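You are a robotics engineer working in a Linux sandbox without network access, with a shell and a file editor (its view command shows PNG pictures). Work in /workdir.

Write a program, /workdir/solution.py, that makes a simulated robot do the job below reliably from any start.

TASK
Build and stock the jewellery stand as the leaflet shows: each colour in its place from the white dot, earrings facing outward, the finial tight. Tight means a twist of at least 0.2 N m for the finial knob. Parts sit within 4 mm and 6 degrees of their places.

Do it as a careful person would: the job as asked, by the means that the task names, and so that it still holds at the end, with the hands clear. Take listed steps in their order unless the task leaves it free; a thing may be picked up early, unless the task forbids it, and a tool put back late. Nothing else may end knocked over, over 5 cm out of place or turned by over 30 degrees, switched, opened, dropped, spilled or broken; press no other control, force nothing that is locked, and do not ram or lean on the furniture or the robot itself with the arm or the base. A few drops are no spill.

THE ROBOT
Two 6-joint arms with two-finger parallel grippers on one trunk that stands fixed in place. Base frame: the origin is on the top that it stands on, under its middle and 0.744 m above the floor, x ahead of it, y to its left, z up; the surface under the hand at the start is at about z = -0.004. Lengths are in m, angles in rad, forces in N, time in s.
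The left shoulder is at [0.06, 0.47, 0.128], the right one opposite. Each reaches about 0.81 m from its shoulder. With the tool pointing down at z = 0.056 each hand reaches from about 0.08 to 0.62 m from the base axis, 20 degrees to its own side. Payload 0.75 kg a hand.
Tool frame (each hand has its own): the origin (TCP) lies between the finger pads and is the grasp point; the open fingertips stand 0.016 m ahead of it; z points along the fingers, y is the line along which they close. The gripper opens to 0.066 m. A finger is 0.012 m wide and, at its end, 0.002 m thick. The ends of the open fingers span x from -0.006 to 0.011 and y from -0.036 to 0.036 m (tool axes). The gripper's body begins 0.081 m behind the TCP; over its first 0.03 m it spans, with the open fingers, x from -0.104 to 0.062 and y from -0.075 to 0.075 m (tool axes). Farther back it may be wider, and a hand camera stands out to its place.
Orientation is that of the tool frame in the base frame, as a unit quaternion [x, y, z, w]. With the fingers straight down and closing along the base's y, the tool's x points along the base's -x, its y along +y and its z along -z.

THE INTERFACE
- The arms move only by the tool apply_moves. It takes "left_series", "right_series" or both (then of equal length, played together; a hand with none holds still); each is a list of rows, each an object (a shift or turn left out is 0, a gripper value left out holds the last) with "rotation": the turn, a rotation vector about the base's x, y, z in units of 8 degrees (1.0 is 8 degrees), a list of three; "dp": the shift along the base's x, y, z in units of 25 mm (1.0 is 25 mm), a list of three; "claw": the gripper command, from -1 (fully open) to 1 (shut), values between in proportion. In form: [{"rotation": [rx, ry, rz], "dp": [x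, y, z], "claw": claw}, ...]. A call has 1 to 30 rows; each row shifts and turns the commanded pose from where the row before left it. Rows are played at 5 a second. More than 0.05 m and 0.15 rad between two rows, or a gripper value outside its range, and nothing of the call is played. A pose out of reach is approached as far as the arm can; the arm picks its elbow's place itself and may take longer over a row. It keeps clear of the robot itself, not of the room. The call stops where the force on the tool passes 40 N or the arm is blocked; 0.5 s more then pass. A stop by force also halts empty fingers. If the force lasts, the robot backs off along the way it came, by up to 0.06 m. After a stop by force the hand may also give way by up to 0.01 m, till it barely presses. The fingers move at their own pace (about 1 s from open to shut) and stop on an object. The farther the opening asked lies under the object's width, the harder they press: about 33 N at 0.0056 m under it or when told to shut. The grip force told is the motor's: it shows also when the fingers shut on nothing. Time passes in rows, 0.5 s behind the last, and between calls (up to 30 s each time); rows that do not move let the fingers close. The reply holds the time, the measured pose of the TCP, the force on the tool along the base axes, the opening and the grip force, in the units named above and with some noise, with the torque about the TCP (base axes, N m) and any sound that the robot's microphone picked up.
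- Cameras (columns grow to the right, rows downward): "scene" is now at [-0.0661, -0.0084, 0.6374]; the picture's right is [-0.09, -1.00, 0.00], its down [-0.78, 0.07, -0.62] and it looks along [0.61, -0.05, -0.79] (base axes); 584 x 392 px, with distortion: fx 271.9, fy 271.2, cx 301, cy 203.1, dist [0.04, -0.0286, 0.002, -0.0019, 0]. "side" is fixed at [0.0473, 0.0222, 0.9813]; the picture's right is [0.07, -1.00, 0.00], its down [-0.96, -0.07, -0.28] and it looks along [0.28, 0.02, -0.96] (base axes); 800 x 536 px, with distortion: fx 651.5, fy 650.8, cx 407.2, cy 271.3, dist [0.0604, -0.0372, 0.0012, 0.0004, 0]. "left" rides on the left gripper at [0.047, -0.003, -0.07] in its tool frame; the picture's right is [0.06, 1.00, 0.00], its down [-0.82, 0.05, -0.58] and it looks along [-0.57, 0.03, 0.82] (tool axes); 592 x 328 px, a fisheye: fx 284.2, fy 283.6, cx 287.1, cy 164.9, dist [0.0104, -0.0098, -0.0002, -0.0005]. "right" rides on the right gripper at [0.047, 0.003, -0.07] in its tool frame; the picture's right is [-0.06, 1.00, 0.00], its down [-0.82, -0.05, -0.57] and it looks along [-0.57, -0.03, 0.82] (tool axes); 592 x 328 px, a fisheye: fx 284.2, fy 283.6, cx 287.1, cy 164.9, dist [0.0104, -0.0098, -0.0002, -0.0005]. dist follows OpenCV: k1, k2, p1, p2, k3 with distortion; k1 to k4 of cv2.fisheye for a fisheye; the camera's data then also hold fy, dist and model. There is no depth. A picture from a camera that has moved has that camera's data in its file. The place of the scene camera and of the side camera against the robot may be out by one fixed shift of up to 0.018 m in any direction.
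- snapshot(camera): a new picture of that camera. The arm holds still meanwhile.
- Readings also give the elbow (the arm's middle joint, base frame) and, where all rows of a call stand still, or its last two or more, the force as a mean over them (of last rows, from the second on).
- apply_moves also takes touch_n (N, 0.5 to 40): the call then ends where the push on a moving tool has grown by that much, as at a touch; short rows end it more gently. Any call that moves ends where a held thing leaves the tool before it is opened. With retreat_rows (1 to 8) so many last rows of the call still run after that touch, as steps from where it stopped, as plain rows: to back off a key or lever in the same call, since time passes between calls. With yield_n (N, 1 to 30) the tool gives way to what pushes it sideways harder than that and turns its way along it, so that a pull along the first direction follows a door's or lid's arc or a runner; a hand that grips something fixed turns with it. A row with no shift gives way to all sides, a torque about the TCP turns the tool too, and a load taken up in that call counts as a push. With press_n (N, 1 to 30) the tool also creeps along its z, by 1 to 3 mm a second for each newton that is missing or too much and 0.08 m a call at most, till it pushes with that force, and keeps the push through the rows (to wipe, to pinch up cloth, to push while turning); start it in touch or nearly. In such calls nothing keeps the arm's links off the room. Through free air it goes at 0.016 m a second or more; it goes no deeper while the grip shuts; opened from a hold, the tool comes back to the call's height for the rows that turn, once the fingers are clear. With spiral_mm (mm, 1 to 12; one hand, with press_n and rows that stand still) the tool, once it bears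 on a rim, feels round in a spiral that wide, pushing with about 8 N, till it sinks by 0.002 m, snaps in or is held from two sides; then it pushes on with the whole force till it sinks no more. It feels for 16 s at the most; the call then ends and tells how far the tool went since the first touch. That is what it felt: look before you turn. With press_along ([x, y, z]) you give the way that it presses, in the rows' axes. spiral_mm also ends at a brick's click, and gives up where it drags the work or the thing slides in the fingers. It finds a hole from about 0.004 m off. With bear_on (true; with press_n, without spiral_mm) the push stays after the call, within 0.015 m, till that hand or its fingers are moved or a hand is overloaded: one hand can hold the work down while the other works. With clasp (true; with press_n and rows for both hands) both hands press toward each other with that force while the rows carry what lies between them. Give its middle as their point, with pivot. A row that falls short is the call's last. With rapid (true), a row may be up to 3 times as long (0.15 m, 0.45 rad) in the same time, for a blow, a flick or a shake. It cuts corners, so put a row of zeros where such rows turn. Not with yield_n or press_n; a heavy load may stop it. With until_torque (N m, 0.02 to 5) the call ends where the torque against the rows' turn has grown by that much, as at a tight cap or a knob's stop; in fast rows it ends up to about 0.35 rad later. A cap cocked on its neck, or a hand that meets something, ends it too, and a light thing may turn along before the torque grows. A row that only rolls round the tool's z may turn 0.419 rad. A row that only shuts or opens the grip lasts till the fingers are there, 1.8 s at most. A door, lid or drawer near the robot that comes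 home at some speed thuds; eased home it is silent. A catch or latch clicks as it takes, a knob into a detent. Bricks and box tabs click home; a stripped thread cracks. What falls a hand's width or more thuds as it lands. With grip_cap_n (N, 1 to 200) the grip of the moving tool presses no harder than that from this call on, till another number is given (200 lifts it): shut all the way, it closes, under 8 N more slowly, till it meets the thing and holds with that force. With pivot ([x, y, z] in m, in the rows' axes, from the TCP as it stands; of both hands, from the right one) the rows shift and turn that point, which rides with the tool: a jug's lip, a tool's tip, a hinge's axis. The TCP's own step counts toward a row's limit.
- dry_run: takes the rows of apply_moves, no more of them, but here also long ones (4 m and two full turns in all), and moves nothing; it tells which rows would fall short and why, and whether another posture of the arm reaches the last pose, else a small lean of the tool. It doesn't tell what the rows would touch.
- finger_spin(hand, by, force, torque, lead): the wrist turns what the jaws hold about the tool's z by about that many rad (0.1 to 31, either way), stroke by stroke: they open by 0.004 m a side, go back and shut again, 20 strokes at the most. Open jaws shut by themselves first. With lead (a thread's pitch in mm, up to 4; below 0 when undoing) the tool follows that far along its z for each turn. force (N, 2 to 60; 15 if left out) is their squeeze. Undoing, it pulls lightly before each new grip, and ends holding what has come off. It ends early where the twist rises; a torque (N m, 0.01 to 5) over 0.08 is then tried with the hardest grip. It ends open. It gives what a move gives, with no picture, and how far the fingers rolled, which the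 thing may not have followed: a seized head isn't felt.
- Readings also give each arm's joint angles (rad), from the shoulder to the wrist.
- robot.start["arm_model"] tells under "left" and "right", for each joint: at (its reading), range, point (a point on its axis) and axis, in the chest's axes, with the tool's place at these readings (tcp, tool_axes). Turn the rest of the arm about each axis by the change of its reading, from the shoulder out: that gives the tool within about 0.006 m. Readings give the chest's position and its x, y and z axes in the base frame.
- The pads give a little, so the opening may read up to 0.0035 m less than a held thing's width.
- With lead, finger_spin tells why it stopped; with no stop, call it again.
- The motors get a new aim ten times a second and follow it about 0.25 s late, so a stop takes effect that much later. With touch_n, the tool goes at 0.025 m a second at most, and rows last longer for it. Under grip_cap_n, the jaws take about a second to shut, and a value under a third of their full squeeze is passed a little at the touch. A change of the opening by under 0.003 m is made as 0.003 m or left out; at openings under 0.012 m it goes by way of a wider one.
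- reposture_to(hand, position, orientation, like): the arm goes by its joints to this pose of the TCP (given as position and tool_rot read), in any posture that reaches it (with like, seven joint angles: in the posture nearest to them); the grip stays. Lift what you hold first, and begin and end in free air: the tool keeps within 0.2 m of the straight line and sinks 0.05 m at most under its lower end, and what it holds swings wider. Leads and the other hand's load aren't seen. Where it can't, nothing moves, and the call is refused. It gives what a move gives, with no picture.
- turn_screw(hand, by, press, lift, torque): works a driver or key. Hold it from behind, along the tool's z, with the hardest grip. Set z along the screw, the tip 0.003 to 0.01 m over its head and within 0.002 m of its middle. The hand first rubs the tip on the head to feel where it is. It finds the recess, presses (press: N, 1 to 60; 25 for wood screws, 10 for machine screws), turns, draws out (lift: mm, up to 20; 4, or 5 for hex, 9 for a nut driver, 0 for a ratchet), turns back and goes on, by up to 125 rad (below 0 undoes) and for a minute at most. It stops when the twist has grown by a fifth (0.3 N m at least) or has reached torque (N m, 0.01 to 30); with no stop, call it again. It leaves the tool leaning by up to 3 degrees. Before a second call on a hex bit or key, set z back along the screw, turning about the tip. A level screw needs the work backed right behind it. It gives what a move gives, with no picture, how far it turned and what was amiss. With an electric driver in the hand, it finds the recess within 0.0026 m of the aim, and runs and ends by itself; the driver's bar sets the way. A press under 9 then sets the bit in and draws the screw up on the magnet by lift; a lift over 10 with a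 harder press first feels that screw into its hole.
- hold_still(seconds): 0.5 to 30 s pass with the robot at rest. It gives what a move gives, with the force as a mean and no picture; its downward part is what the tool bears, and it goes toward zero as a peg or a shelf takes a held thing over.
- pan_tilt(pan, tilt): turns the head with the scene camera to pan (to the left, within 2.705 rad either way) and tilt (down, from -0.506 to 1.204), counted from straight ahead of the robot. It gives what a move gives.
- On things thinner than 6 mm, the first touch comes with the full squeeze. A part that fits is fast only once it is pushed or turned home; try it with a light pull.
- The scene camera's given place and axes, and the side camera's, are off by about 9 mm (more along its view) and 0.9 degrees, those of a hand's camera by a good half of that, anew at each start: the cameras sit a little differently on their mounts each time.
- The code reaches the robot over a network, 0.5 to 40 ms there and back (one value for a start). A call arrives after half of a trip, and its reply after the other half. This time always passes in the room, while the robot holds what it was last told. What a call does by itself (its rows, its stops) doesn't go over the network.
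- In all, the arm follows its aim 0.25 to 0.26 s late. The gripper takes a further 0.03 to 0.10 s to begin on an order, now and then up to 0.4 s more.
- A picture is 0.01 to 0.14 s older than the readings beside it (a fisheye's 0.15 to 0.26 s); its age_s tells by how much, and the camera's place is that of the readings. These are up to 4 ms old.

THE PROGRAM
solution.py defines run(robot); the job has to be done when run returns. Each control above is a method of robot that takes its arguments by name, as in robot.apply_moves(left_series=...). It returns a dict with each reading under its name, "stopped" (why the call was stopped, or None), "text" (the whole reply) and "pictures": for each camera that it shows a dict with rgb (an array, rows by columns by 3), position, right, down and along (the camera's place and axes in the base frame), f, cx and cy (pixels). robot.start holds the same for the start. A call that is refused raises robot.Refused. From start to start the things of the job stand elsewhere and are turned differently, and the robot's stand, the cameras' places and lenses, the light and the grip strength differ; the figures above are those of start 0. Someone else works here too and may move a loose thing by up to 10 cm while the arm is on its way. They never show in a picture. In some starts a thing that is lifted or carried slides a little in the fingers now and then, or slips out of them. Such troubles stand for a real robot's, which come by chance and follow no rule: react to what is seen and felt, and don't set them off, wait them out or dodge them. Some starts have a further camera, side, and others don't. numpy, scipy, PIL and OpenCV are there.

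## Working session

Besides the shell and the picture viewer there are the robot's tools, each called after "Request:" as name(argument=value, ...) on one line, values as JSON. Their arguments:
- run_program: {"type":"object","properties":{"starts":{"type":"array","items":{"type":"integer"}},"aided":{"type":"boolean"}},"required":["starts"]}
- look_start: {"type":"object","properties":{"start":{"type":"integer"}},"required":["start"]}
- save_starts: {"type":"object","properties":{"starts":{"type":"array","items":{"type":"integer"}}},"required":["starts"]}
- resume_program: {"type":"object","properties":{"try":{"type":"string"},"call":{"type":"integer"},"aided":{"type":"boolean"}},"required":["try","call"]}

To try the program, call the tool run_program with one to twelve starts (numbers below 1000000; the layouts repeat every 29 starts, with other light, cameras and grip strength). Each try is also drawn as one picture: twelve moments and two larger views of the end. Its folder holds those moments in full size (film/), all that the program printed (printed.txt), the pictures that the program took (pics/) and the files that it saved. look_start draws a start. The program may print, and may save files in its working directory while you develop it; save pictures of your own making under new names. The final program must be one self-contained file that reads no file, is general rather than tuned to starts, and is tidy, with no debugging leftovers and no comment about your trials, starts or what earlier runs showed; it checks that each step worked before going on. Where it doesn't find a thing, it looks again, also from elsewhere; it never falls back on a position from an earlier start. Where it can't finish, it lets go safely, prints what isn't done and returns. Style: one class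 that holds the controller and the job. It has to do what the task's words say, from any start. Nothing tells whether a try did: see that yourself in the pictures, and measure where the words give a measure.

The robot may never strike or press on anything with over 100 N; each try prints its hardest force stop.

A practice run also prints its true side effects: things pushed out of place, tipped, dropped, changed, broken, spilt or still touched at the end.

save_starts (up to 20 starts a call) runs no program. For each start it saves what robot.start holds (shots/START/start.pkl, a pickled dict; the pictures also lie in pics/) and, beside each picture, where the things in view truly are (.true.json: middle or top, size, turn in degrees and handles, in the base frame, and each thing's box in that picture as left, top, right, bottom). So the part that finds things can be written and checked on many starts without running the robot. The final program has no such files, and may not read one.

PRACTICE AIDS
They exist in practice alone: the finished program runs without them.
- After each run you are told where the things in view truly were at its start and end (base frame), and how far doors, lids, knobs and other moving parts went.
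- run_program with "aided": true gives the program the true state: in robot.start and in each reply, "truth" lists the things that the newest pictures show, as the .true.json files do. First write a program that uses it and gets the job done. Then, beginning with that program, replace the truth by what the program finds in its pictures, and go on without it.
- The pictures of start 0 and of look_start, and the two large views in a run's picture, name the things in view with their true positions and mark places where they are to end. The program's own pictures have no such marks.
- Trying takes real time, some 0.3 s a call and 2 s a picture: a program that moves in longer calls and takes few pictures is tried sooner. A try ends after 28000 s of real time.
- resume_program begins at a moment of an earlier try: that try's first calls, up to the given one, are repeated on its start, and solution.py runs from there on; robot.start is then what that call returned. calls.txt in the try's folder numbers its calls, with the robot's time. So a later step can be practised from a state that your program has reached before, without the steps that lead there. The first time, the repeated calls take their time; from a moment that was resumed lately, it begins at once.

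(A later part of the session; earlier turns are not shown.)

Request:
run_program(starts=[274,275,276,277,278,279,280,281,282,283,284,285])

```text
start 274: the program ran to its end; ended at 2386 s after 1412 calls; force stops 0; side effects: none; picture: runs/059_start274/film.png
truly, at the start (base frame, m): jewellery stand base middle [0.32, 0.023, 0.003], turned -169.0 degrees; stand post middle [0.54, -0.298, 0.084], turned -133.0 degrees; ring tier middle [0.415, 0.312, 0.019], turned 1.0 degrees; header sign middle [0.462, 0.021, 0.003], turned -70.0 degrees; ring cone middle [0.432, -0.38, 0.014], turned -20.0 degrees; resin ring middle [0.146, -0.297, -0.005], turned -165.0 degrees; ring cone middle [0.243, -0.126, 0.014], turned -40.0 degrees; resin ring middle [0.313, -0.31, -0.005], turned 115.0 degrees; ring cone middle [0.366, -0.371, 0.014], turned -66.0 degrees; resin ring middle [0.378, -0.107, -0.005], turned 9.0 degrees; ring cone middle [0.45, -0.111, 0.014], turned 164.0 degrees; resin ring middle [0.629, -0.317, -0.005], turned 10.0 degrees; drop earring card middle [0.241, 0.273, 0.023], turned -78.0 degrees; drop earring card middle [0.212, 0.198, 0.023], turned -78.0 degrees; drop earring card middle [0.183, 0.329, 0.023], turned -78.0 degrees; drop earring card middle [0.255, 0.207, 0.023], turned -78.0 degrees
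truly, at the end (base frame, m): jewellery stand base middle [0.322, 0.027, 0.003], turned 98.0 degrees; stand post middle [0.322, 0.027, 0.09], turned -83.0 degrees; ring tier middle [0.322, 0.027, 0.121], turned 97.0 degrees; header sign middle [0.322, 0.027, 0.162], turned -85.0 degrees; ring cone middle [0.29, 0.052, 0.117], turned -84.0 degrees; resin ring middle [0.354, 0.003, 0.113], turned -155.0 degrees; ring cone middle [0.354, 0.002, 0.117], turned 155.0 degrees; resin ring middle [0.346, 0.06, 0.113], turned 168.0 degrees; ring cone middle [0.297, -0.005, 0.117], turned 146.0 degrees; resin ring middle [0.29, 0.052, 0.113], turned -55.0 degrees; ring cone middle [0.347, 0.059, 0.117], turned -1.0 degrees; resin ring middle [0.298, -0.005, 0.113], turned -32.0 degrees; drop earring card middle [0.385, 0.002, 0.028], turned 68.0 degrees; drop earring card middle [0.376, 0.069, 0.028], turned 128.0 degrees; drop earring card middle [0.312, 0.095, 0.028], turned -172.0 degrees; drop earring card middle [0.258, 0.052, 0.028], turned -112.0 degrees

start 275: the program ran to its end; ended at 1797 s after 989 calls; force stops 0; side effects: none; picture: runs/059_start275/film.png
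truly, at the start (base frame, m): jewellery stand base middle [0.195, -0.025, 0.011], turned -129.0 degrees; stand post middle [0.35, -0.331, 0.096], turned 145.0 degrees; ring tier middle [0.42, 0.356, 0.029], turned -35.0 degrees; header sign middle [0.508, -0.199, 0.011], turned -107.0 degrees; ring cone middle [0.418, 0.095, 0.023], turned 6.0 degrees; resin ring middle [0.387, -0.41, 0.003], turned 173.0 degrees; ring cone middle [0.269, -0.217, 0.023], turned -120.0 degrees; resin ring middle [0.359, 0.047, 0.003], turned 138.0 degrees; ring cone middle [0.379, 0.101, 0.023], turned -99.0 degrees; resin ring middle [0.437, -0.321, 0.003], turned 65.0 degrees; ring cone middle [0.383, -0.022, 0.023], turned 78.0 degrees; resin ring middle [0.603, -0.209, 0.003], turned 42.0 degrees; drop earring card middle [0.259, 0.255, 0.033], turned -60.0 degrees; drop earring card middle [0.254, 0.171, 0.033], turned -60.0 degrees; drop earring card middle [0.184, 0.292, 0.033], turned -60.0 degrees; drop earring card middle [0.295, 0.195, 0.033], turned -60.0 degrees
truly, at the end (base frame, m): jewellery stand base middle [0.195, -0.024, 0.011], turned -134.0 degrees; stand post middle [0.195, -0.024, 0.102], turned 46.0 degrees; ring tier middle [0.195, -0.024, 0.134], turned 46.0 degrees; header sign middle [0.195, -0.024, 0.177], turned 46.0 degrees; ring cone middle [0.152, -0.025, 0.131], turned 13.0 degrees; resin ring middle [0.194, 0.019, 0.127], turned 54.0 degrees; ring cone middle [0.195, -0.067, 0.131], turned 59.0 degrees; resin ring middle [0.153, -0.026, 0.127], turned -11.0 degrees; ring cone middle [0.194, 0.019, 0.131], turned -7.0 degrees; resin ring middle [0.195, -0.068, 0.127], turned -54.0 degrees; ring cone middle [0.237, -0.024, 0.131], turned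 -179.0 degrees; resin ring middle [0.238, -0.025, 0.127], turned 0.0 degrees; drop earring card middle [0.175, 0.044, 0.037], turned -164.0 degrees; drop earring card middle [0.125, -0.007, 0.037], turned -104.0 degrees; drop earring card middle [0.146, -0.075, 0.037], turned -44.0 degrees; drop earring card middle [0.215, -0.091, 0.037], turned 16.0 degrees

start 276: the program ran to its end; ended at 1778 s after 979 calls; force stops 0; side effects: none; picture: runs/059_start276/film.png
truly, at the start (base frame, m): jewellery stand base middle [0.188, 0.005, 0.007], turned 162.0 degrees; stand post middle [0.434, 0.088, 0.091], turned 7.0 degrees; ring tier middle [0.482, 0.266, 0.024], turned 165.0 degrees; header sign middle [0.575, -0.239, 0.007], turned -151.0 degrees; ring cone middle [0.352, 0.094, 0.018], turned -21.0 degrees; resin ring middle [0.299, -0.19, -0.001], turned 42.0 degrees; ring cone middle [0.192, -0.327, 0.018], turned 31.0 degrees; resin ring middle [0.184, 0.155, -0.001], turned -102.0 degrees; ring cone middle [0.238, -0.244, 0.018], turned 100.0 degrees; resin ring middle [0.517, -0.375, -0.001], turned -41.0 degrees; ring cone middle [0.317, -0.368, 0.018], turned 172.0 degrees; resin ring middle [0.215, -0.289, -0.001], turned 57.0 degrees; drop earring card middle [0.332, 0.303, 0.028], turned -69.0 degrees; drop earring card middle [0.314, 0.221, 0.028], turned -69.0 degrees; drop earring card middle [0.264, 0.351, 0.028], turned -69.0 degrees; drop earring card middle [0.357, 0.238, 0.028], turned -69.0 degrees
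truly, at the end (base frame, m): jewellery stand base middle [0.188, 0.005, 0.007], turned 161.0 degrees; stand post middle [0.188, 0.005, 0.097], turned 73.0 degrees; ring tier middle [0.188, 0.005, 0.13], turned -109.0 degrees; header sign middle [0.188, 0.005, 0.172], turned -19.0 degrees; ring cone middle [0.226, 0.023, 0.126], turned 83.0 degrees; resin ring middle [0.227, 0.023, 0.122], turned 161.0 degrees; ring cone middle [0.207, -0.033, 0.126], turned 79.0 degrees; resin ring middle [0.17, 0.042, 0.122], turned 172.0 degrees; ring cone middle [0.169, 0.042, 0.126], turned -53.0 degrees; resin ring middle [0.151, -0.014, 0.122], turned -1.0 degrees; ring cone middle [0.151, -0.014, 0.126], turned -50.0 degrees; resin ring middle [0.206, -0.032, 0.122], turned -81.0 degrees; drop earring card middle [0.241, 0.051, 0.033], turned 131.0 degrees; drop earring card middle [0.175, 0.075, 0.033], turned -169.0 degrees; drop earring card middle [0.121, 0.027, 0.033], turned -109.0 degrees; drop earring card middle [0.135, -0.043, 0.033], turned -48.0 degrees

start 277: the program ran to its end; ended at 2099 s after 1136 calls; force stops 0; side effects: none; picture: runs/059_start277/film.png
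truly, at the start (base frame, m): jewellery stand base middle [0.224, -0.048, 0.009], turned 155.0 degrees; stand post middle [0.58, -0.35, 0.093], turned -82.0 degrees; ring tier middle [0.468, 0.19, 0.026], turned -72.0 degrees; header sign middle [0.528, -0.224, 0.009], turned -122.0 degrees; ring cone middle [0.229, -0.226, 0.021], turned 16.0 degrees; resin ring middle [0.344, -0.415, 0.001], turned -92.0 degrees; ring cone middle [0.506, -0.069, 0.021], turned 54.0 degrees; resin ring middle [0.464, 0.077, 0.001], turned -165.0 degrees; ring cone middle [0.507, -0.313, 0.006], turned -74.0 degrees; resin ring middle [0.325, -0.35, 0.001], turned 12.0 degrees; ring cone middle [0.253, -0.284, 0.021], turned 95.0 degrees; resin ring middle [0.44, -0.023, 0.001], turned -66.0 degrees; drop earring card middle [0.358, 0.261, 0.03], turned -94.0 degrees; drop earring card middle [0.307, 0.196, 0.03], turned -94.0 degrees; drop earring card middle [0.317, 0.333, 0.03], turned -94.0 degrees; drop earring card middle [0.353, 0.193, 0.03], turned -94.0 degrees
truly, at the end (base frame, m): jewellery stand base middle [0.224, -0.047, 0.009], turned 145.0 degrees; stand post middle [0.224, -0.047, 0.098], turned 57.0 degrees; ring tier middle [0.224, -0.047, 0.131], turned 145.0 degrees; header sign middle [0.224, -0.047, 0.173], turned 145.0 degrees; ring cone middle [0.266, -0.04, 0.127], turned 71.0 degrees; resin ring middle [0.266, -0.042, 0.123], turned -179.0 degrees; ring cone middle [0.183, -0.055, 0.127], turned 19.0 degrees; resin ring middle [0.218, -0.006, 0.123], turned -5.0 degrees; ring cone middle [0.231, -0.089, 0.127], turned -47.0 degrees; resin ring middle [0.184, -0.055, 0.123], turned -113.0 degrees; ring cone middle [0.217, -0.006, 0.127], turned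 -97.0 degrees; resin ring middle [0.23, -0.089, 0.123], turned 34.0 degrees; drop earring card middle [0.287, -0.017, 0.035], turned 115.0 degrees; drop earring card middle [0.229, 0.024, 0.035], turned 175.0 degrees; drop earring card middle [0.166, -0.008, 0.035], turned -125.0 degrees; drop earring card middle [0.162, -0.078, 0.035], turned -65.0 degrees

start 278: the program ran to its end; ended at 1673 s after 915 calls; force stops 0; side effects: none; picture: runs/059_start278/film.png
truly, at the start (base frame, m): jewellery stand base middle [0.23, 0.054, 0.01], turned 80.0 degrees; stand post middle [0.364, 0.076, 0.092], turned -81.0 degrees; ring tier middle [0.373, 0.275, 0.027], turned 153.0 degrees; header sign middle [0.363, -0.072, 0.01], turned -96.0 degrees; ring cone middle [0.47, -0.243, 0.021], turned -62.0 degrees; resin ring middle [0.423, -0.262, 0.002], turned -88.0 degrees; ring cone middle [0.172, -0.235, 0.021], turned 95.0 degrees; resin ring middle [0.086, -0.154, 0.002], turned 92.0 degrees; ring cone middle [0.419, -0.304, 0.021], turned -107.0 degrees; resin ring middle [0.445, -0.047, 0.002], turned -97.0 degrees; ring cone middle [0.164, -0.108, 0.021], turned -120.0 degrees; resin ring middle [0.22, -0.126, 0.002], turned 72.0 degrees; drop earring card middle [0.204, 0.284, 0.031], turned -91.0 degrees; drop earring card middle [0.157, 0.218, 0.031], turned -91.0 degrees; drop earring card middle [0.161, 0.352, 0.031], turned -91.0 degrees; drop earring card middle [0.202, 0.216, 0.031], turned -91.0 degrees
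truly, at the end (base frame, m): jewellery stand base middle [0.231, 0.052, 0.01], turned 70.0 degrees; stand post middle [0.231, 0.052, 0.097], turned -110.0 degrees; ring tier middle [0.231, 0.052, 0.129], turned 69.0 degrees; header sign middle [0.231, 0.052, 0.17], turned -111.0 degrees; ring cone middle [0.247, 0.015, 0.125], turned -46.0 degrees; resin ring middle [0.247, 0.016, 0.121], turned 128.0 degrees; ring cone middle [0.268, 0.069, 0.125], turned -54.0 degrees; resin ring middle [0.268, 0.069, 0.121], turned 71.0 degrees; ring cone middle [0.193, 0.036, 0.125], turned -1.0 degrees; resin ring middle [0.214, 0.088, 0.121], turned -52.0 degrees; ring cone middle [0.214, 0.089, 0.125], turned -111.0 degrees; resin ring middle [0.194, 0.035, 0.121], turned -144.0 degrees; drop earring card middle [0.274, 0.0, 0.035], turned 40.0 degrees; drop earring card middle [0.298, 0.063, 0.035], turned 100.0 degrees; drop earring card middle [0.254, 0.116, 0.035], turned 160.0 degrees; drop earring card middle [0.187, 0.104, 0.035], turned -140.0 degrees

start 279: the program ran to its end; ended at 1768 s after 985 calls; force stops 0; side effects: none; picture: runs/059_start279/film.png
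truly, at the start (base frame, m): jewellery stand base middle [0.366, 0.047, 0.011], turned -93.0 degrees; stand post middle [0.545, -0.22, 0.097], turned 100.0 degrees; ring tier middle [0.464, 0.264, 0.029], turned -75.0 degrees; header sign middle [0.501, 0.088, 0.011], turned -105.0 degrees; ring cone middle [0.217, -0.213, 0.023], turned 164.0 degrees; resin ring middle [0.356, -0.334, 0.003], turned 170.0 degrees; ring cone middle [0.419, -0.353, 0.023], turned -147.0 degrees; resin ring middle [0.152, -0.156, 0.003], turned 137.0 degrees; ring cone middle [0.306, -0.267, 0.023], turned -62.0 degrees; resin ring middle [0.331, -0.421, 0.003], turned 123.0 degrees; ring cone middle [0.417, -0.308, 0.023], turned -175.0 degrees; resin ring middle [0.22, 0.099, 0.003], turned -63.0 degrees; drop earring card middle [0.281, 0.318, 0.033], turned -105.0 degrees; drop earring card middle [0.218, 0.261, 0.033], turned -105.0 degrees; drop earring card middle [0.253, 0.398, 0.033], turned -105.0 degrees; drop earring card middle [0.263, 0.249, 0.033], turned -105.0 degrees
truly, at the end (base frame, m): jewellery stand base middle [0.368, 0.047, 0.011], turned -98.0 degrees; stand post middle [0.367, 0.046, 0.103], turned 172.0 degrees; ring tier middle [0.367, 0.046, 0.136], turned -98.0 degrees; header sign middle [0.367, 0.046, 0.18], turned -98.0 degrees; ring cone middle [0.402, 0.072, 0.132], turned 134.0 degrees; resin ring middle [0.341, 0.081, 0.128], turned -55.0 degrees; ring cone middle [0.341, 0.081, 0.132], turned 138.0 degrees; resin ring middle [0.334, 0.02, 0.128], turned 55.0 degrees; ring cone middle [0.394, 0.012, 0.132], turned -139.0 degrees; resin ring middle [0.394, 0.011, 0.128], turned 47.0 degrees; ring cone middle [0.333, 0.02, 0.132], turned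 -176.0 degrees; resin ring middle [0.401, 0.072, 0.128], turned 65.0 degrees; drop earring card middle [0.311, 0.091, 0.038], turned -128.0 degrees; drop earring card middle [0.302, 0.019, 0.038], turned -68.0 degrees; drop earring card middle [0.358, -0.025, 0.038], turned -8.0 degrees; drop earring card middle [0.425, 0.003, 0.038], turned 52.0 degrees

start 280: the program ran to its end; ended at 2320 s after 1249 calls; force stops 0; side effects: none; picture: runs/059_start280/film.png
truly, at the start (base frame, m): jewellery stand base middle [0.33, 0.099, 0.011], turned -101.0 degrees; stand post middle [0.166, -0.288, 0.092], turned -175.0 degrees; ring tier middle [0.461, 0.329, 0.027], turned -88.0 degrees; header sign middle [0.468, 0.024, 0.011], turned -103.0 degrees; ring cone middle [0.354, -0.041, 0.022], turned -1.0 degrees; resin ring middle [0.206, -0.083, 0.003], turned -104.0 degrees; ring cone middle [0.264, -0.028, 0.022], turned 17.0 degrees; resin ring middle [0.121, 0.042, 0.003], turned 152.0 degrees; ring cone middle [0.301, -0.284, 0.008], turned 170.0 degrees; resin ring middle [0.071, -0.081, 0.003], turned 60.0 degrees; ring cone middle [0.332, -0.296, 0.022], turned -164.0 degrees; resin ring middle [0.487, -0.272, 0.003], turned 114.0 degrees; drop earring card middle [0.312, 0.379, 0.031], turned -78.0 degrees; drop earring card middle [0.282, 0.304, 0.031], turned -78.0 degrees; drop earring card middle [0.254, 0.435, 0.031], turned -78.0 degrees; drop earring card middle [0.325, 0.313, 0.031], turned -78.0 degrees
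truly, at the end (base frame, m): jewellery stand base middle [0.33, 0.099, 0.011], turned -106.0 degrees; stand post middle [0.33, 0.099, 0.097], turned 165.0 degrees; ring tier middle [0.331, 0.1, 0.128], turned -17.0 degrees; header sign middle [0.331, 0.1, 0.169], turned -106.0 degrees; ring cone middle [0.344, 0.123, 0.12], turned 164.0 degrees; resin ring middle [0.342, 0.126, 0.122], turned 26.0 degrees; ring cone middle [0.367, 0.119, 0.125], turned -72.0 degrees; resin ring middle [0.296, 0.08, 0.121], turned 96.0 degrees; ring cone middle [0.35, 0.064, 0.125], turned 58.0 degrees; resin ring middle [0.349, 0.064, 0.121], turned 25.0 degrees; ring cone middle [0.295, 0.081, 0.125], turned 107.0 degrees; resin ring middle [0.367, 0.118, 0.121], turned 151.0 degrees; drop earring card middle [0.284, 0.149, 0.036], turned -136.0 degrees; drop earring card middle [0.264, 0.083, 0.036], turned -76.0 degrees; drop earring card middle [0.312, 0.034, 0.036], turned -16.0 degrees; drop earring card middle [0.378, 0.051, 0.036], turned 44.0 degrees
Stopped at: cone (neither hand can get at it). Not done: cone, white ring, squaring and checking the stand.

start 281: the program ran to its end; ended at 1796 s after 1028 calls; force stops 0; side effects: none; picture: runs/059_start281/film.png
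truly, at the start (base frame, m): jewellery stand base middle [0.259, 0.082, 0.01], turned -85.0 degrees; stand post middle [0.201, -0.23, 0.093], turned 31.0 degrees; ring tier middle [0.386, 0.323, 0.027], turned -75.0 degrees; header sign middle [0.417, 0.146, 0.01], turned -40.0 degrees; ring cone middle [0.238, -0.086, 0.021], turned 168.0 degrees; resin ring middle [0.11, 0.031, 0.002], turned 164.0 degrees; ring cone middle [0.18, -0.145, 0.021], turned -131.0 degrees; resin ring middle [0.091, 0.123, 0.002], turned 25.0 degrees; ring cone middle [0.379, -0.258, 0.021], turned 128.0 degrees; resin ring middle [0.187, -0.05, 0.002], turned -3.0 degrees; ring cone middle [0.518, -0.109, 0.007], turned -9.0 degrees; resin ring middle [0.473, -0.054, 0.002], turned 12.0 degrees; drop earring card middle [0.241, 0.333, 0.031], turned -93.0 degrees; drop earring card middle [0.192, 0.267, 0.031], turned -93.0 degrees; drop earring card middle [0.199, 0.404, 0.031], turned -93.0 degrees; drop earring card middle [0.237, 0.265, 0.031], turned -93.0 degrees
truly, at the end (base frame, m): jewellery stand base middle [0.259, 0.083, 0.01], turned -86.0 degrees; stand post middle [0.26, 0.082, 0.098], turned 4.0 degrees; ring tier middle [0.259, 0.083, 0.13], turned -175.0 degrees; header sign middle [0.26, 0.082, 0.172], turned -86.0 degrees; ring cone middle [0.228, 0.11, 0.127], turned -157.0 degrees; resin ring middle [0.228, 0.111, 0.123], turned -12.0 degrees; ring cone middle [0.287, 0.114, 0.127], turned 166.0 degrees; resin ring middle [0.233, 0.051, 0.123], turned -83.0 degrees; ring cone middle [0.232, 0.051, 0.127], turned -117.0 degrees; resin ring middle [0.29, 0.055, 0.123], turned -171.0 degrees; ring cone middle [0.291, 0.056, 0.127], turned -82.0 degrees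; resin ring middle [0.287, 0.115, 0.123], turned -59.0 degrees; drop earring card middle [0.197, 0.113, 0.035], turned -116.0 degrees; drop earring card middle [0.201, 0.043, 0.035], turned -56.0 degrees; drop earring card middle [0.265, 0.013, 0.035], turned 4.0 degrees; drop earring card middle [0.321, 0.052, 0.035], turned 64.0 degrees

start 282: the program ran to its end; ended at 1915 s after 1039 calls; force stops 0; side effects: none; picture: runs/059_start282/film.png
truly, at the start (base frame, m): jewellery stand base middle [0.266, 0.015, 0.012], turned 92.0 degrees; stand post middle [0.303, -0.179, 0.095], turned 96.0 degrees; ring tier middle [0.423, 0.235, 0.029], turned -70.0 degrees; header sign middle [0.418, 0.115, 0.011], turned 38.0 degrees; ring cone middle [0.493, -0.335, 0.023], turned -94.0 degrees; resin ring middle [0.448, 0.043, 0.004], turned 174.0 degrees; ring cone middle [0.331, -0.28, 0.023], turned 20.0 degrees; resin ring middle [0.414, -0.41, 0.004], turned 23.0 degrees; ring cone middle [0.382, -0.121, 0.023], turned 156.0 degrees; resin ring middle [0.13, -0.301, 0.004], turned 12.0 degrees; ring cone middle [0.358, -0.219, 0.023], turned 116.0 degrees; resin ring middle [0.536, -0.209, 0.004], turned 119.0 degrees; drop earring card middle [0.285, 0.293, 0.032], turned -72.0 degrees; drop earring card middle [0.262, 0.214, 0.032], turned -72.0 degrees; drop earring card middle [0.221, 0.345, 0.032], turned -72.0 degrees; drop earring card middle [0.306, 0.227, 0.032], turned -72.0 degrees
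truly, at the end (base frame, m): jewellery stand base middle [0.266, 0.014, 0.012], turned 91.0 degrees; stand post middle [0.266, 0.014, 0.1], turned 91.0 degrees; ring tier middle [0.266, 0.014, 0.132], turned -179.0 degrees; header sign middle [0.267, 0.014, 0.174], turned -90.0 degrees; ring cone middle [0.295, 0.045, 0.129], turned 4.0 degrees; resin ring middle [0.296, -0.013, 0.125], turned 159.0 degrees; ring cone middle [0.237, 0.043, 0.129], turned -129.0 degrees; resin ring middle [0.296, 0.045, 0.125], turned -81.0 degrees; ring cone middle [0.296, -0.014, 0.129], turned -167.0 degrees; resin ring middle [0.237, 0.043, 0.125], turned -62.0 degrees; ring cone middle [0.237, -0.015, 0.129], turned 154.0 degrees; resin ring middle [0.237, -0.016, 0.125], turned 117.0 degrees; drop earring card middle [0.326, -0.019, 0.037], turned 61.0 degrees; drop earring card middle [0.326, 0.051, 0.037], turned 121.0 degrees; drop earring card middle [0.265, 0.085, 0.037], turned -179.0 degrees; drop earring card middle [0.207, 0.047, 0.037], turned -119.0 degrees

start 283: the program ran to its end; ended at 1695 s after 973 calls; force stops 0; side effects: none; picture: runs/059_start283/film.png
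truly, at the start (base frame, m): jewellery stand base middle [0.336, 0.075, 0.006], turned -90.0 degrees; stand post middle [0.391, -0.282, 0.092], turned 78.0 degrees; ring tier middle [0.427, 0.292, 0.023], turned 116.0 degrees; header sign middle [0.488, 0.102, 0.006], turned 53.0 degrees; ring cone middle [0.504, -0.165, 0.017], turned 51.0 degrees; resin ring middle [0.19, -0.066, -0.002], turned -73.0 degrees; ring cone middle [0.289, -0.195, 0.017], turned -155.0 degrees; resin ring middle [0.639, -0.117, -0.002], turned 53.0 degrees; ring cone middle [0.569, -0.061, 0.017], turned 48.0 degrees; resin ring middle [0.271, -0.138, -0.002], turned 104.0 degrees; ring cone middle [0.318, -0.274, 0.017], turned -112.0 degrees; resin ring middle [0.278, -0.078, -0.002], turned 120.0 degrees; drop earring card middle [0.3, 0.398, 0.027], turned -101.0 degrees; drop earring card middle [0.24, 0.337, 0.027], turned -101.0 degrees; drop earring card middle [0.267, 0.476, 0.027], turned -101.0 degrees; drop earring card middle [0.286, 0.328, 0.027], turned -101.0 degrees
truly, at the end (base frame, m): jewellery stand base middle [0.336, 0.078, 0.006], turned -98.0 degrees; stand post middle [0.336, 0.078, 0.098], turned 173.0 degrees; ring tier middle [0.336, 0.078, 0.131], turned 171.0 degrees; header sign middle [0.336, 0.078, 0.174], turned 82.0 degrees; ring cone middle [0.361, 0.043, 0.127], turned 134.0 degrees; resin ring middle [0.31, 0.112, 0.123], turned -179.0 degrees; ring cone middle [0.371, 0.103, 0.127], turned 159.0 degrees; resin ring middle [0.302, 0.052, 0.123], turned 60.0 degrees; ring cone middle [0.31, 0.112, 0.127], turned 61.0 degrees; resin ring middle [0.362, 0.042, 0.123], turned 34.0 degrees; ring cone middle [0.301, 0.052, 0.127], turned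 75.0 degrees; resin ring middle [0.371, 0.103, 0.123], turned 54.0 degrees; drop earring card middle [0.279, 0.122, 0.032], turned -128.0 degrees; drop earring card middle [0.27, 0.05, 0.032], turned -68.0 degrees; drop earring card middle [0.326, 0.006, 0.032], turned -8.0 degrees; drop earring card middle [0.392, 0.034, 0.032], turned 52.0 degrees

start 284: the program ran to its end; ended at 1864 s after 1043 calls; force stops 0; side effects: none; picture: runs/059_start284/film.png
truly, at the start (base frame, m): jewellery stand base middle [0.274, 0.057, 0.005], turned -157.0 degrees; stand post middle [0.061, -0.171, 0.087], turned 63.0 degrees; ring tier middle [0.4, 0.334, 0.022], turned 90.0 degrees; header sign middle [0.436, 0.109, 0.005], turned -80.0 degrees; ring cone middle [0.425, -0.314, 0.016], turned 166.0 degrees; resin ring middle [0.316, -0.268, -0.003], turned 39.0 degrees; ring cone middle [0.305, -0.182, 0.002], turned 73.0 degrees; resin ring middle [0.231, -0.183, -0.003], turned -80.0 degrees; ring cone middle [0.164, -0.111, 0.016], turned 98.0 degrees; resin ring middle [0.131, -0.247, -0.003], turned 138.0 degrees; ring cone middle [0.212, -0.285, 0.016], turned -23.0 degrees; resin ring middle [0.289, -0.197, -0.003], turned 9.0 degrees; drop earring card middle [0.237, 0.316, 0.026], turned -81.0 degrees; drop earring card middle [0.202, 0.242, 0.026], turned -81.0 degrees; drop earring card middle [0.182, 0.377, 0.026], turned -81.0 degrees; drop earring card middle [0.247, 0.248, 0.026], turned -81.0 degrees
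truly, at the end (base frame, m): jewellery stand base middle [0.273, 0.058, 0.005], turned -176.0 degrees; stand post middle [0.273, 0.058, 0.093], turned -88.0 degrees; ring tier middle [0.273, 0.058, 0.125], turned -91.0 degrees; header sign middle [0.273, 0.058, 0.167], turned -1.0 degrees; ring cone middle [0.243, 0.029, 0.121], turned -82.0 degrees; resin ring middle [0.301, 0.087, 0.118], turned 128.0 degrees; ring cone middle [0.244, 0.088, 0.121], turned -79.0 degrees; resin ring middle [0.244, 0.089, 0.118], turned 129.0 degrees; ring cone middle [0.302, 0.088, 0.121], turned 10.0 degrees; resin ring middle [0.242, 0.03, 0.118], turned -177.0 degrees; ring cone middle [0.302, 0.029, 0.121], turned -161.0 degrees; resin ring middle [0.303, 0.029, 0.118], turned 135.0 degrees; drop earring card middle [0.302, 0.121, 0.03], turned 154.0 degrees; drop earring card middle [0.234, 0.115, 0.03], turned -146.0 degrees; drop earring card middle [0.204, 0.053, 0.03], turned -86.0 degrees; drop earring card middle [0.244, -0.004, 0.03], turned -26.0 degrees

start 285: the program ran to its end; ended at 2106 s after 1162 calls; force stops 0; side effects: none; picture: runs/059_start285/film.png
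truly, at the start (base frame, m): jewellery stand base middle [0.331, -0.072, 0.009], turned -95.0 degrees; stand post middle [0.448, -0.267, 0.094], turned 14.0 degrees; ring tier middle [0.391, 0.126, 0.026], turned 123.0 degrees; header sign middle [0.479, -0.157, 0.009], turned 79.0 degrees; ring cone middle [0.487, -0.343, 0.006], turned 79.0 degrees; resin ring middle [0.183, -0.179, 0.001], turned -25.0 degrees; ring cone middle [0.302, -0.275, 0.021], turned -141.0 degrees; resin ring middle [0.265, -0.485, 0.001], turned 106.0 degrees; ring cone middle [0.296, -0.203, 0.021], turned 151.0 degrees; resin ring middle [0.222, -0.257, 0.001], turned 80.0 degrees; ring cone middle [0.378, -0.444, 0.021], turned -126.0 degrees; resin ring middle [0.236, -0.433, 0.001], turned -65.0 degrees; drop earring card middle [0.261, 0.202, 0.03], turned -84.0 degrees; drop earring card middle [0.222, 0.127, 0.03], turned -84.0 degrees; drop earring card middle [0.207, 0.266, 0.03], turned -84.0 degrees; drop earring card middle [0.268, 0.132, 0.03], turned -84.0 degrees
truly, at the end (base frame, m): jewellery stand base middle [0.331, -0.073, 0.009], turned -96.0 degrees; stand post middle [0.331, -0.073, 0.099], turned -97.0 degrees; ring tier middle [0.331, -0.073, 0.132], turned 174.0 degrees; header sign middle [0.33, -0.073, 0.175], turned 82.0 degrees; ring cone middle [0.357, -0.106, 0.128], turned -139.0 degrees; resin ring middle [0.304, -0.041, 0.124], turned 125.0 degrees; ring cone middle [0.363, -0.046, 0.128], turned 72.0 degrees; resin ring middle [0.298, -0.101, 0.124], turned -72.0 degrees; ring cone middle [0.304, -0.04, 0.128], turned 164.0 degrees; resin ring middle [0.357, -0.105, 0.124], turned 31.0 degrees; ring cone middle [0.298, -0.1, 0.128], turned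 5.0 degrees; resin ring middle [0.364, -0.047, 0.124], turned 171.0 degrees; drop earring card middle [0.274, -0.03, 0.035], turned -126.0 degrees; drop earring card middle [0.266, -0.102, 0.035], turned -66.0 degrees; drop earring card middle [0.323, -0.144, 0.035], turned -6.0 degrees; drop earring card middle [0.388, -0.115, 0.035], turned 54.0 degrees
```

```bash
cd /workdir; ls; ls dev | head -100; ls runs | tail -15; cmp solution.py dev/final_v6.py && echo same; wc solution.py; cat runs/059_start280/printed.txt; ls runs/059_start280 runs/059_start280/film; ls runs/059_start280/pics | wc -l
```

```text
dev
pics
runs
shots
solution.py
start0
__pycache__
ba.py
bm0.py
bm1.py
bm2.py
build.sh
c1.py
c2.py
c3.py
chk.py
collect.py
core.py
d1.py
d2.py
d3.py
d4.py
d5.py
d6.py
dbg.py
drop.py
e1.py
e2.py
e3.py
e4.py
e5.py
ed.py
endchk.py
endchk2.py
ends046.txt
f1.py
f2.py
f3.py
f4.py
f5.py
fe.py
final_v1.py
final_v2.py
final_v3.py
final_v4.py
final_v5.py
final_v6.py
fr.py
g1.py
g2.py
g3.py
g4.py
g5.py
g6.py
g7.py
g8.py
gd.py
gd2.py
gd3.py
gd4.py
geo.py
j1.py
k0.py
l1.py
l2.py
lc.sh
lg.sh
lib0.py
m1.py
m2.py
m3.py
mont.py
n1.py
n2.py
n3.py
n4.py
n5.py
n6.py
n7.py
ov.py
ov2.py
ov3.py
p1.py
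p2.py
p3.py
p4.py
p5.py
q1.py
r1.py
r2.py
raw.py
rec.py
rp.py
s1.py
s2.py
s3.py
sh.py
sm.py
sol_dev.py
sol_guard.py
sol_guard2.py
sol_lowdrop.py
sol_mix.py
sol_tq.py
sol_tq2.py
src
058_start211
058_start245
058_start253
059_start274
059_start275
059_start276
059_start277
059_start278
059_start279
059_start280
059_start281
059_start282
059_start283
059_start284
059_start285
same
  2045  13711 107233 solution.py
Stopped at: cone (neither hand can get at it). Not done: cone, white ring, squaring and checking the stand.
runs/059_start280:
calls.txt
film
film.png
pics
printed.txt
solution.py

runs/059_start280/film:
00_0s.png
01_60s.png
02_123s.png
03_207s.png
04_336s.png
05_521s.png
06_848s.png
07_1048s.png
08_1296s.png
09_1599s.png
10_1972s.png
11_2320s.png
594
```

```bash
cd /workdir; cat dev/endchk.py; cat dev/mont.py
```

```text
import numpy as np,sys
# per line: start | base x y z yaw | post x y z yaw | tier | sign | 4x(cone xyz, ring xyz) | 4x card xyz yaw   (mm)
def chk(line):
    v=[float(x) for x in line.replace('|',' ').split()]; n=int(v[0]); v=np.array(v[1:])
    b,p,t,s=v[:16].reshape(4,4); cr=v[16:40].reshape(4,2,3); cards=v[40:].reshape(4,4)
    k=(s[2]-b[2])/165.3; P=lambda a,r,z: b[:3]+k*np.array([r*np.cos(np.radians(b[3]+a)),r*np.sin(np.radians(b[3]+a)),z])
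    w=lambda a,per:(a+per/2)%per-per/2; N=np.linalg.norm
    e=dict(post=N(p[:3]-P(0,0,90)),tier=N(t[:3]-P(0,0,122.5)),sign=N(s[:2]-b[:2]),
      cone=max(min(N(c-P(a,43.9,118.7)) for c in cr[:,0]) for a in (45,135,225,315)),
      ring=max(N(c-P(a,43.9,114.8)) for c,a in zip(cr[:,1],(225,315,45,135))),
      card=max(N(c[:3]-P(a,71.9,26)) for c,a in zip(cards,(240,300,0,60))))
    print(n,'scale %.3f'%k,' '.join('%s %.1f'%x for x in e.items()),'| yaw post %d tier %d sign %d card %d'%(w(p[3]-b[3],90),w(t[3]-b[3],90),w(s[3]-b[3],180),max(abs(w(c[3]-b[3]-a-90,360)) for c,a in zip(cards,(240,300,0,60)))))
for l in sys.stdin:
    if l.strip(): chk(l)
import sys,cv2,numpy as np
# mont.py out cols scale files...
a=sys.argv
cols=int(a[2]); s=float(a[3])
ims=[]
for f in a[4:]:
    crop=None
    if '@' in f:
        f,c=f.split('@'); crop=list(map(int,c.split(',')))
    im=cv2.imread(f)
    if im is None: print('missing',f); continue
    if crop: im=im[crop[1]:crop[3],crop[0]:crop[2]]
    im=cv2.resize(im,None,fx=s,fy=s,interpolation=cv2.INTER_CUBIC if s>1 else cv2.INTER_AREA)
    cv2.putText(im,'/'.join(f.split('/')[-3:]).replace('pics/',''),(3,14),0,0.45,(0,255,0),1)
    ims.append(im)
h=max(i.shape[0] for i in ims); w=max(i.shape[1] for i in ims)
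rows=(len(ims)+cols-1)//cols
out=np.zeros((rows*h,cols*w,3),np.uint8)
for k,im in enumerate(ims):
    out[(k//cols)*h:(k//cols)*h+im.shape[0],(k%cols)*w:(k%cols)*w+im.shape[1]]=im
cv2.imwrite(a[1],out)
```

View /workdir/runs/059_start280/film.png

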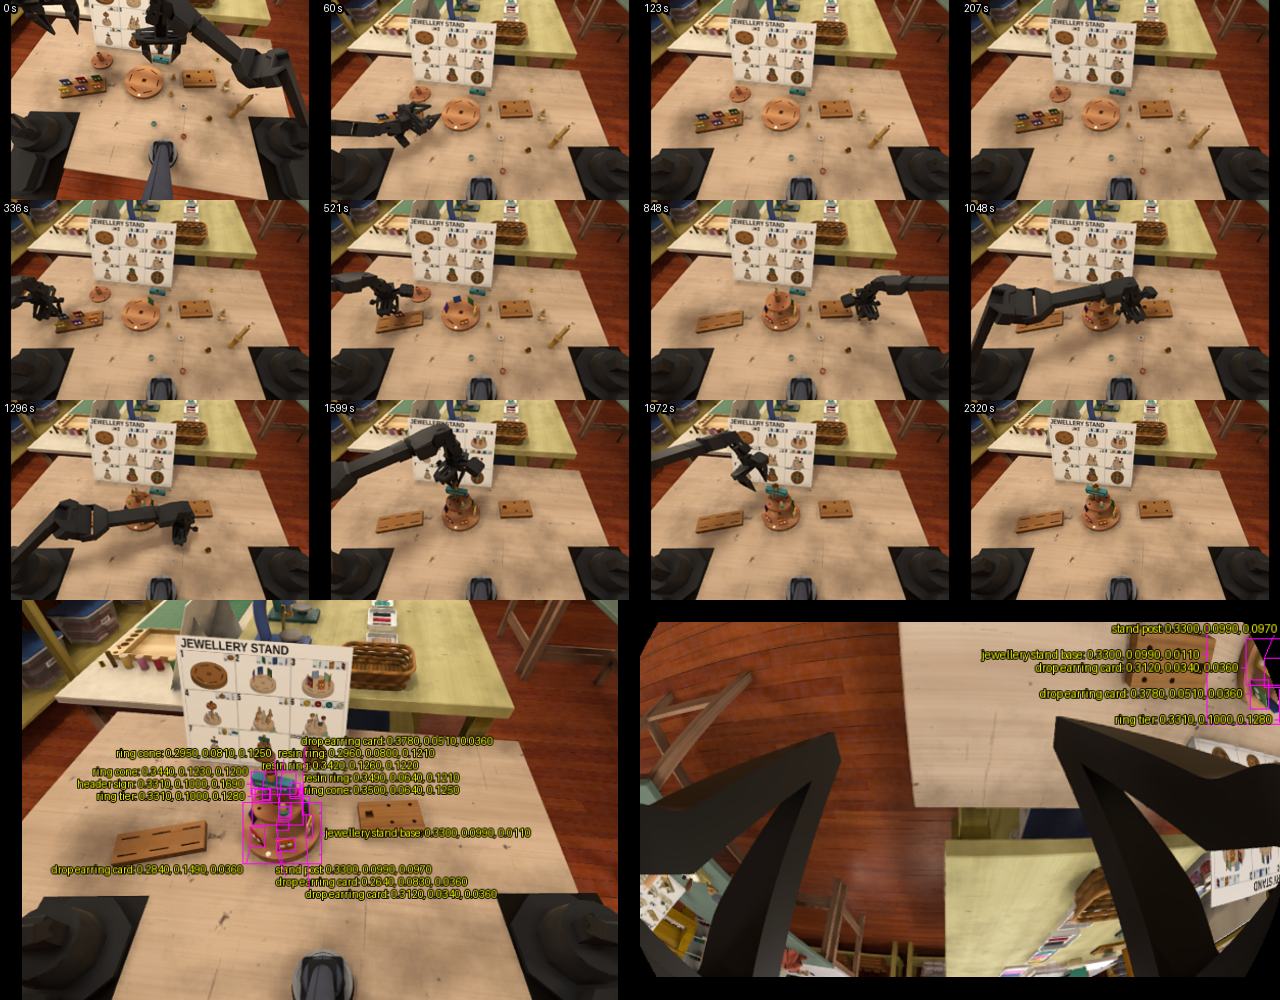

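```bash
cd /workdir; ls -la --time-style=full-iso runs/059_start28*/printed.txt; wc -l runs/059_start280/calls.txt; head -5 runs/059_start280/calls.txt | cut -c1-250; tail -5 runs/059_start280/calls.txt | cut -c1-250; ls runs/059_start280/pics | grep png | tr '\n' ' '; grep -n "def " solution.py
```

```text
-rw-r--r-- 1 agent agent 108 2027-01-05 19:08:48.099027030 +0000 runs/059_start280/printed.txt
-rw-r--r-- 1 agent agent   0 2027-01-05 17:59:39.068289089 +0000 runs/059_start281/printed.txt
-rw-r--r-- 1 agent agent   0 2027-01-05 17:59:35.144288923 +0000 runs/059_start282/printed.txt
-rw-r--r-- 1 agent agent   0 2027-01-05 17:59:38.000289043 +0000 runs/059_start283/printed.txt
-rw-r--r-- 1 agent agent   0 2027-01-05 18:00:04.829089013 +0000 runs/059_start284/printed.txt
-rw-r--r-- 1 agent agent   0 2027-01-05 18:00:03.636336020 +0000 runs/059_start285/printed.txt
1249 runs/059_start280/calls.txt
1 2.8 s apply_moves
2 8.0 s apply_moves
3 9.1 s pan_tilt
4 9.1 s snapshot
5 17.9 s snapshot
1245 2310.1 s apply_moves
1246 2310.2 s snapshot
1247 2313.0 s apply_moves
1248 2313.0 s snapshot
1249 2319.8 s apply_moves
000_left.png 000_right.png 000_scene.png 000_side.png 005_scene.png 006_left.png 009_left.png 012_left.png 014_left.png 017_left.png 019_left.png 023_left.png 026_left.png 030_left.png 031_right.png 037_right.png 039_right.png 042_right.png 045_right.png 047_right.png 050_right.png 054_right.png 057_right.png 062_scene.png 065_right.png 067_right.png 070_right.png 072_right.png 076_left.png 079_left.png 084_right.png 088_left.png 092_right.png 094_right.png 097_right.png 1005_left.png 1009_left.png 100_left.png 1023_left.png 1027_left.png 1040_left.png 1044_left.png 104_right.png 1052_left.png 1060_left.png 1064_left.png 1078_left.png 1082_left.png 108_left.png 1095_left.png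 1099_left.png 1112_left.png 1117_left.png 111_right.png 1130_left.png 1134_left.png 1148_left.png 1152_left.png 1159_left.png 115_left.png 1161_left.png 1163_left.png 1165_left.png 1167_left.png 1172_left.png 1174_left.png 1176_left.png 117_left.png 1185_left.png 1188_right.png 1190_right.png 1193_left.png 1195_left.png 1197_left.png 119_left.png 1200_right.png 1203_left.png 1206_right.png 1208_right.png 1210_right.png 1212_right.png 1215_left.png 1217_left.png 1219_left.png 121_left.png 1221_left.png 1223_left.png 1225_left.png 1227_left.png 1229_left.png 1231_left.png 1233_left.png 1235_left.png 1239_right.png 123_left.png 1242_left.png 1244_left.png 1246_left.png 1248_left.png 1250_left.png 1252_left.png 1254_left.png 1257_right.png 1260_left.png 1262_left.png 1264_left.png 1268_right.png 126_left.png 1270_right.png 1273_scene.png 1275_left.png 1277_left.png 1279_left.png 1282_right.png 1284_right.png 1288_left.png 128_left.png 1290_left.png 1293_right.png 1295_right.png 1297_right.png 1299_right.png 1301_right.png 1303_right.png 1305_right.png 1307_right.png 1309_right.png 1311_right.png 1313_right.png 131_left.png 135_left.png 139_left.png 155_left.png 157_left.png 159_left.png 162_left.png 165_left.png 169_left.png 172_left.png 188_left.png 191_left.png 194_left.png 196_left.png 201_left.png 206_left.png 209_left.png 220_left.png 223_left.png 225_left.png 228_left.png 232_left.png 237_left.png 240_left.png 252_left.png 255_left.png 257_left.png 260_left.png 264_left.png 268_left.png 271_left.png 283_left.png 285_left.png 287_left.png 289_left.png 293_left.png 297_left.png 300_left.png 311_left.png 315_right.png 317_right.png 322_right.png 326_right.png 331_right.png 334_right.png 386_left.png 389_right.png 393_left.png 395_left.png 399_right.png 402_right.png 412_right.png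 416_left.png 419_right.png 421_right.png 424_left.png 426_left.png 428_left.png 432_right.png 435_left.png 437_left.png 441_left.png 444_left.png 448_left.png 451_left.png 472_left.png 475_right.png 477_right.png 480_right.png 484_right.png 488_right.png 491_right.png 497_right.png 499_right.png 501_right.png 504_right.png 509_right.png 515_right.png 518_right.png 529_right.png 531_right.png 533_right.png 538_right.png 543_right.png 548_right.png 551_right.png 561_right.png 563_right.png 567_left.png 569_left.png 575_left.png 579_left.png 582_left.png 590_left.png 592_left.png 594_left.png 597_left.png 599_left.png 604_left.png 607_left.png 616_left.png 619_right.png 621_right.png 623_right.png 629_right.png 634_right.png 637_right.png 647_right.png 649_right.png 653_left.png 658_left.png 663_left.png 667_left.png 670_left.png 685_left.png 687_left.png 689_left.png 691_left.png 693_left.png 697_left.png 700_left.png 713_left.png 715_left.png 717_left.png 720_left.png 723_left.png 727_left.png 730_left.png 743_left.png 745_left.png 748_left.png 750_left.png 756_left.png 760_left.png 763_left.png 774_left.png 776_left.png 778_left.png 781_left.png 786_left.png 790_left.png 793_left.png 804_left.png 807_right.png 811_left.png 815_left.png 819_left.png 823_left.png 826_left.png 835_left.png 840_left.png 843_left.png 856_left.png 860_left.png 876_left.png 880_left.png 894_left.png 898_left.png 911_left.png 915_left.png 928_left.png 932_left.png 949_left.png 953_left.png 969_left.png 973_left.png 987_left.png 991_left.png 23:def norm(v):
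27:def unit(v):
31:def frame(p=(0, 0, 0), R=np.eye(3)):
38:def turn(axis, angle):
46:def motion(x):
53:def twist(M):
59:def inverse(M):
64:def carry(M, points):
69:def heading(v):
73:def lean(M):
102:def links(shoulder, q):
113:def joints(M):
126:def slack(q):
131:def droop(q):
138:def approaches(tilts, ways=range(0, 360, 15)):
143:def swung(tool, centre, angles):
148:def raised(tool, height):
157:def line(a, b, step, polarity=0):
164:def circle(r, z, step, polarity=0):
171:def oblong(x, y, z, step, polarity=0):
176:def placed(M, edges):
180:def around(edges, radius, angles):
185:def shape(step, folds, turned=(), boxes=(), marks=(), crease=0.3):
238:def leaflet(size):
245:def grounded(form, M):
251:def tipped(kind, axis, angle, period):
263:def flips(form):
269:def extent(form, rest):
274:def outline(form, eye):
283:def corners(solid):
290:def blocked(solids, p, d, skin=0.1 * MM):
295:    def between(k, low, high, t0, t1):
309:def distance(solids, points):
329:def project(view, X):
345:def sample(image, pixels):
352:def camera_pose(picture):
357:def gradient(colour, *order):
363:def make_view(picture):
379:def silhouette(view, bodies):
390:def grown(mask, margin):
394:def tint(colours):
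399:def ring_colour(rim, body):
409:def standing_out(view, mask):
420:def plainness(view, mask):
426:def contrast(view, M, triples):
433:def earrings(view, M):
440:def grain(view):
449:def trace(view, M, edges):
456:def visible(form, M, screens=()):
471:def nearest_edges(view, pixels, normals, polarity, reach):
487:def agreement(directions, pixels, normals, length):
493:def rough_fit(view, edges, M, root, rng):
513:def fit(view, form, M, spread, screens, rng):
517:    def shown(pose):
547:def table_grid(step):
552:def spin(view, form, M):
560:def sweep(view, form, table, rest, period, far):
596:def best_shift(views, form, pose, shifts):
609:def tumble(views, form, places, rng):
641:def grasp(height, width, tilts, ways=range(0, 360, 15), corner=0, edgewise=False):
669:def part(kind, colour, parent, angle, radius, height, depth):
697:    def __init__(self, robot):
704:    def clear(self):
720:    def new_states(self, sigma):
727:    def new_arm(self, name):
739:    def read(self, arm):
752:    def scale(self):
755:    def links(self, arm, q, state=None):
760:    def joints(self, arm, pose):
765:    def pose(self, thing, state=None):
774:    def eye(self, view, state=None):
781:    def attach(self, thing, parent, pose, sigma, pivot=None):
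788:    def doubt(self, thing, sigma):
791:    def new_thing(self, kind, parent, pose, sigma):
798:    def discard(self, thing):
801:    def snap(self, arm=None):
817:    def measure_fingers(self, view):
834:    def match(self, view, thing):
854:    def glimpse(self, view, thing, moved):
861:    def measure(self, view, thing, least=0.45, moved=None):
881:    def root(self, thing):
885:    def as_seen(self, view, thing):
891:    def sized(self, pose):
894:    def screens(self, view, thing):
906:    def balls(self, arm, q, gap):
919:    def room(self, arm, q, gap, ignore=(), floor=0.03, enough=0.04):
941:    def other(self, arm):
944:    def grip(self, arm):
948:    def play(self, arm, commands, gap=None, **options):
967:    def take(self, reading):
972:    def follow(self, arm, path, gap=None, free=True, **options):
984:    def straight(self, arm, start, goal, step):
990:    def slide(self, arm, goal, step=0.01, **options):
997:    def spaced(self, arm, stops, step=0.04):
1007:    def travel(self, arm, goal, gap=None):
1016:        def is_free(a, b):
1035:    def park(self):
1041:    def viewpoints(self, arm, point, distances):
1049:    def look_at(self, point, distance, whim=0.0, side=(0, 0, 0), slant=0.65, arms=None):
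1067:    def hidden(self, points, rays):
1077:    def every(self, kind):
1080:    def the(self, kind):
1083:    def loose(self, kinds):
1086:    def assembly(self, thing):
1090:    def middle(self, thing):
1093:    def colours(self, view, M, points):
1098:    def candidates(self, view, kind):
1135:    def recurs(self, view, found):
1143:    def discover(self, view, kinds):
1156:    def note(self, view, found):
1181:    def gaze(self, pan, tilt):
1186:    def overview(self, kinds):
1205:    def survey(self, point, whim):
1215:    def strange(self, view):
1230:    def rummage(self, part, point, reach):
1245:    def note_fallen(self, part, pose, views):
1259:    def clearance(self, points, things):
1264:    def search(self, parts):
1283:    def calibrate(self, arm):
1308:    def find_dot(self, views):
1314:    def whole(self, view, thing):
1322:    def sight(self, view, thing, least=0.5, moved=NUDGE, play=0.4):
1343:    def relocate(self, thing):
1355:    def confirm(self, thing):
1370:    def spares(self, part):
1375:    def is_there(self, thing):
1394:    def suspect(self, point):
1397:    def forget(self, thing):
1404:    def read_rack(self):
1433:    def prepare(self):
1453:    def seat(self, part):
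1456:    def place(self, seat):
1459:    def gap(self, grasp):
1463:    def rise(self, thing, seat):
1467:    def holds(self, thing, grasp):
1471:    def effort(self, arm, thing, grasp, tools, rise):
1485:    def efforts(self, thing, pose, seat):
1495:    def spots(self, thing, rest):
1502:    def halts(self, thing):
1515:    def leg(self, start, end):
1519:    def plan(self, thing, seat):
1541:    def pair(self):
1558:    def fingers(self, arm, gap):
1561:    def grips(self, arm, grasp):
1564:    def pinch(self, arm, width):
1577:    def clamp(self, arm, thing, grasp, hold):
1585:    def settle(self, arm, goal, height=1.3 * MM):
1596:    def above(self, arm, top, gap=None):
1604:    def approach(self, arm, thing, hold, heights):
1612:    def pick(self, arm, thing, grasp, hold):
1636:    def pushes(self, thing):
1650:    def nudge(self, thing):
1670:    def check_hold(self, arm):
1681:    def lodge(self, thing, seat):
1687:    def meeting(self, giver, seat):
1705:    def in_hand(self, view, arm, least, moved):
1710:    def examine(self, giver):
1729:    def hand_over(self, giver, seat):
1749:    def height(self, thing, seat):
1752:    def sink(self, arm, seat, level, leads):
1774:    def has_caught(self, arm):
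1782:    def beside(self, arm, tool):
1790:    def feel(self, arm, seat, tool):
1824:    def insert(self, arm, seats):
1826:        def tool(height):
1851:    def let_go(self, arm, thing):
1857:    def turns_along(self, view):
1868:    def stroke(self, arm, finial, span, twists):
1891:    def crank(self, finial):
1904:    def tighten(self):
1926:    def skew(self, kind):
1930:    def square(self):
1955:    def to_do(self):
1958:    def bring(self, arm, seat, stuck=False):
1964:    def fit_next(self):
1996:    def persist(self, step, tries):
2005:    def inspect(self):
2013:    def fit_all(self):
2022:    def work(self):
2044:def run(robot):
```

```bash
cd /workdir/dev; mkdir -p /tmp/v; P=../runs/059_start280/pics; python mont.py /tmp/v/a.png 4 0.66 $P/529_right.png $P/561_right.png $P/616_left.png $P/647_right.png $P/685_left.png $P/713_left.png $P/743_left.png $P/774_left.png $P/804_left.png $P/826_left.png $P/860_left.png $P/949_left.png $P/1052_left.png $P/1152_left.png $P/1159_left.png $P/1161_left.png $P/1172_left.png $P/1185_left.png $P/1188_right.png $P/1193_left.png
```

```text
(no output)
```

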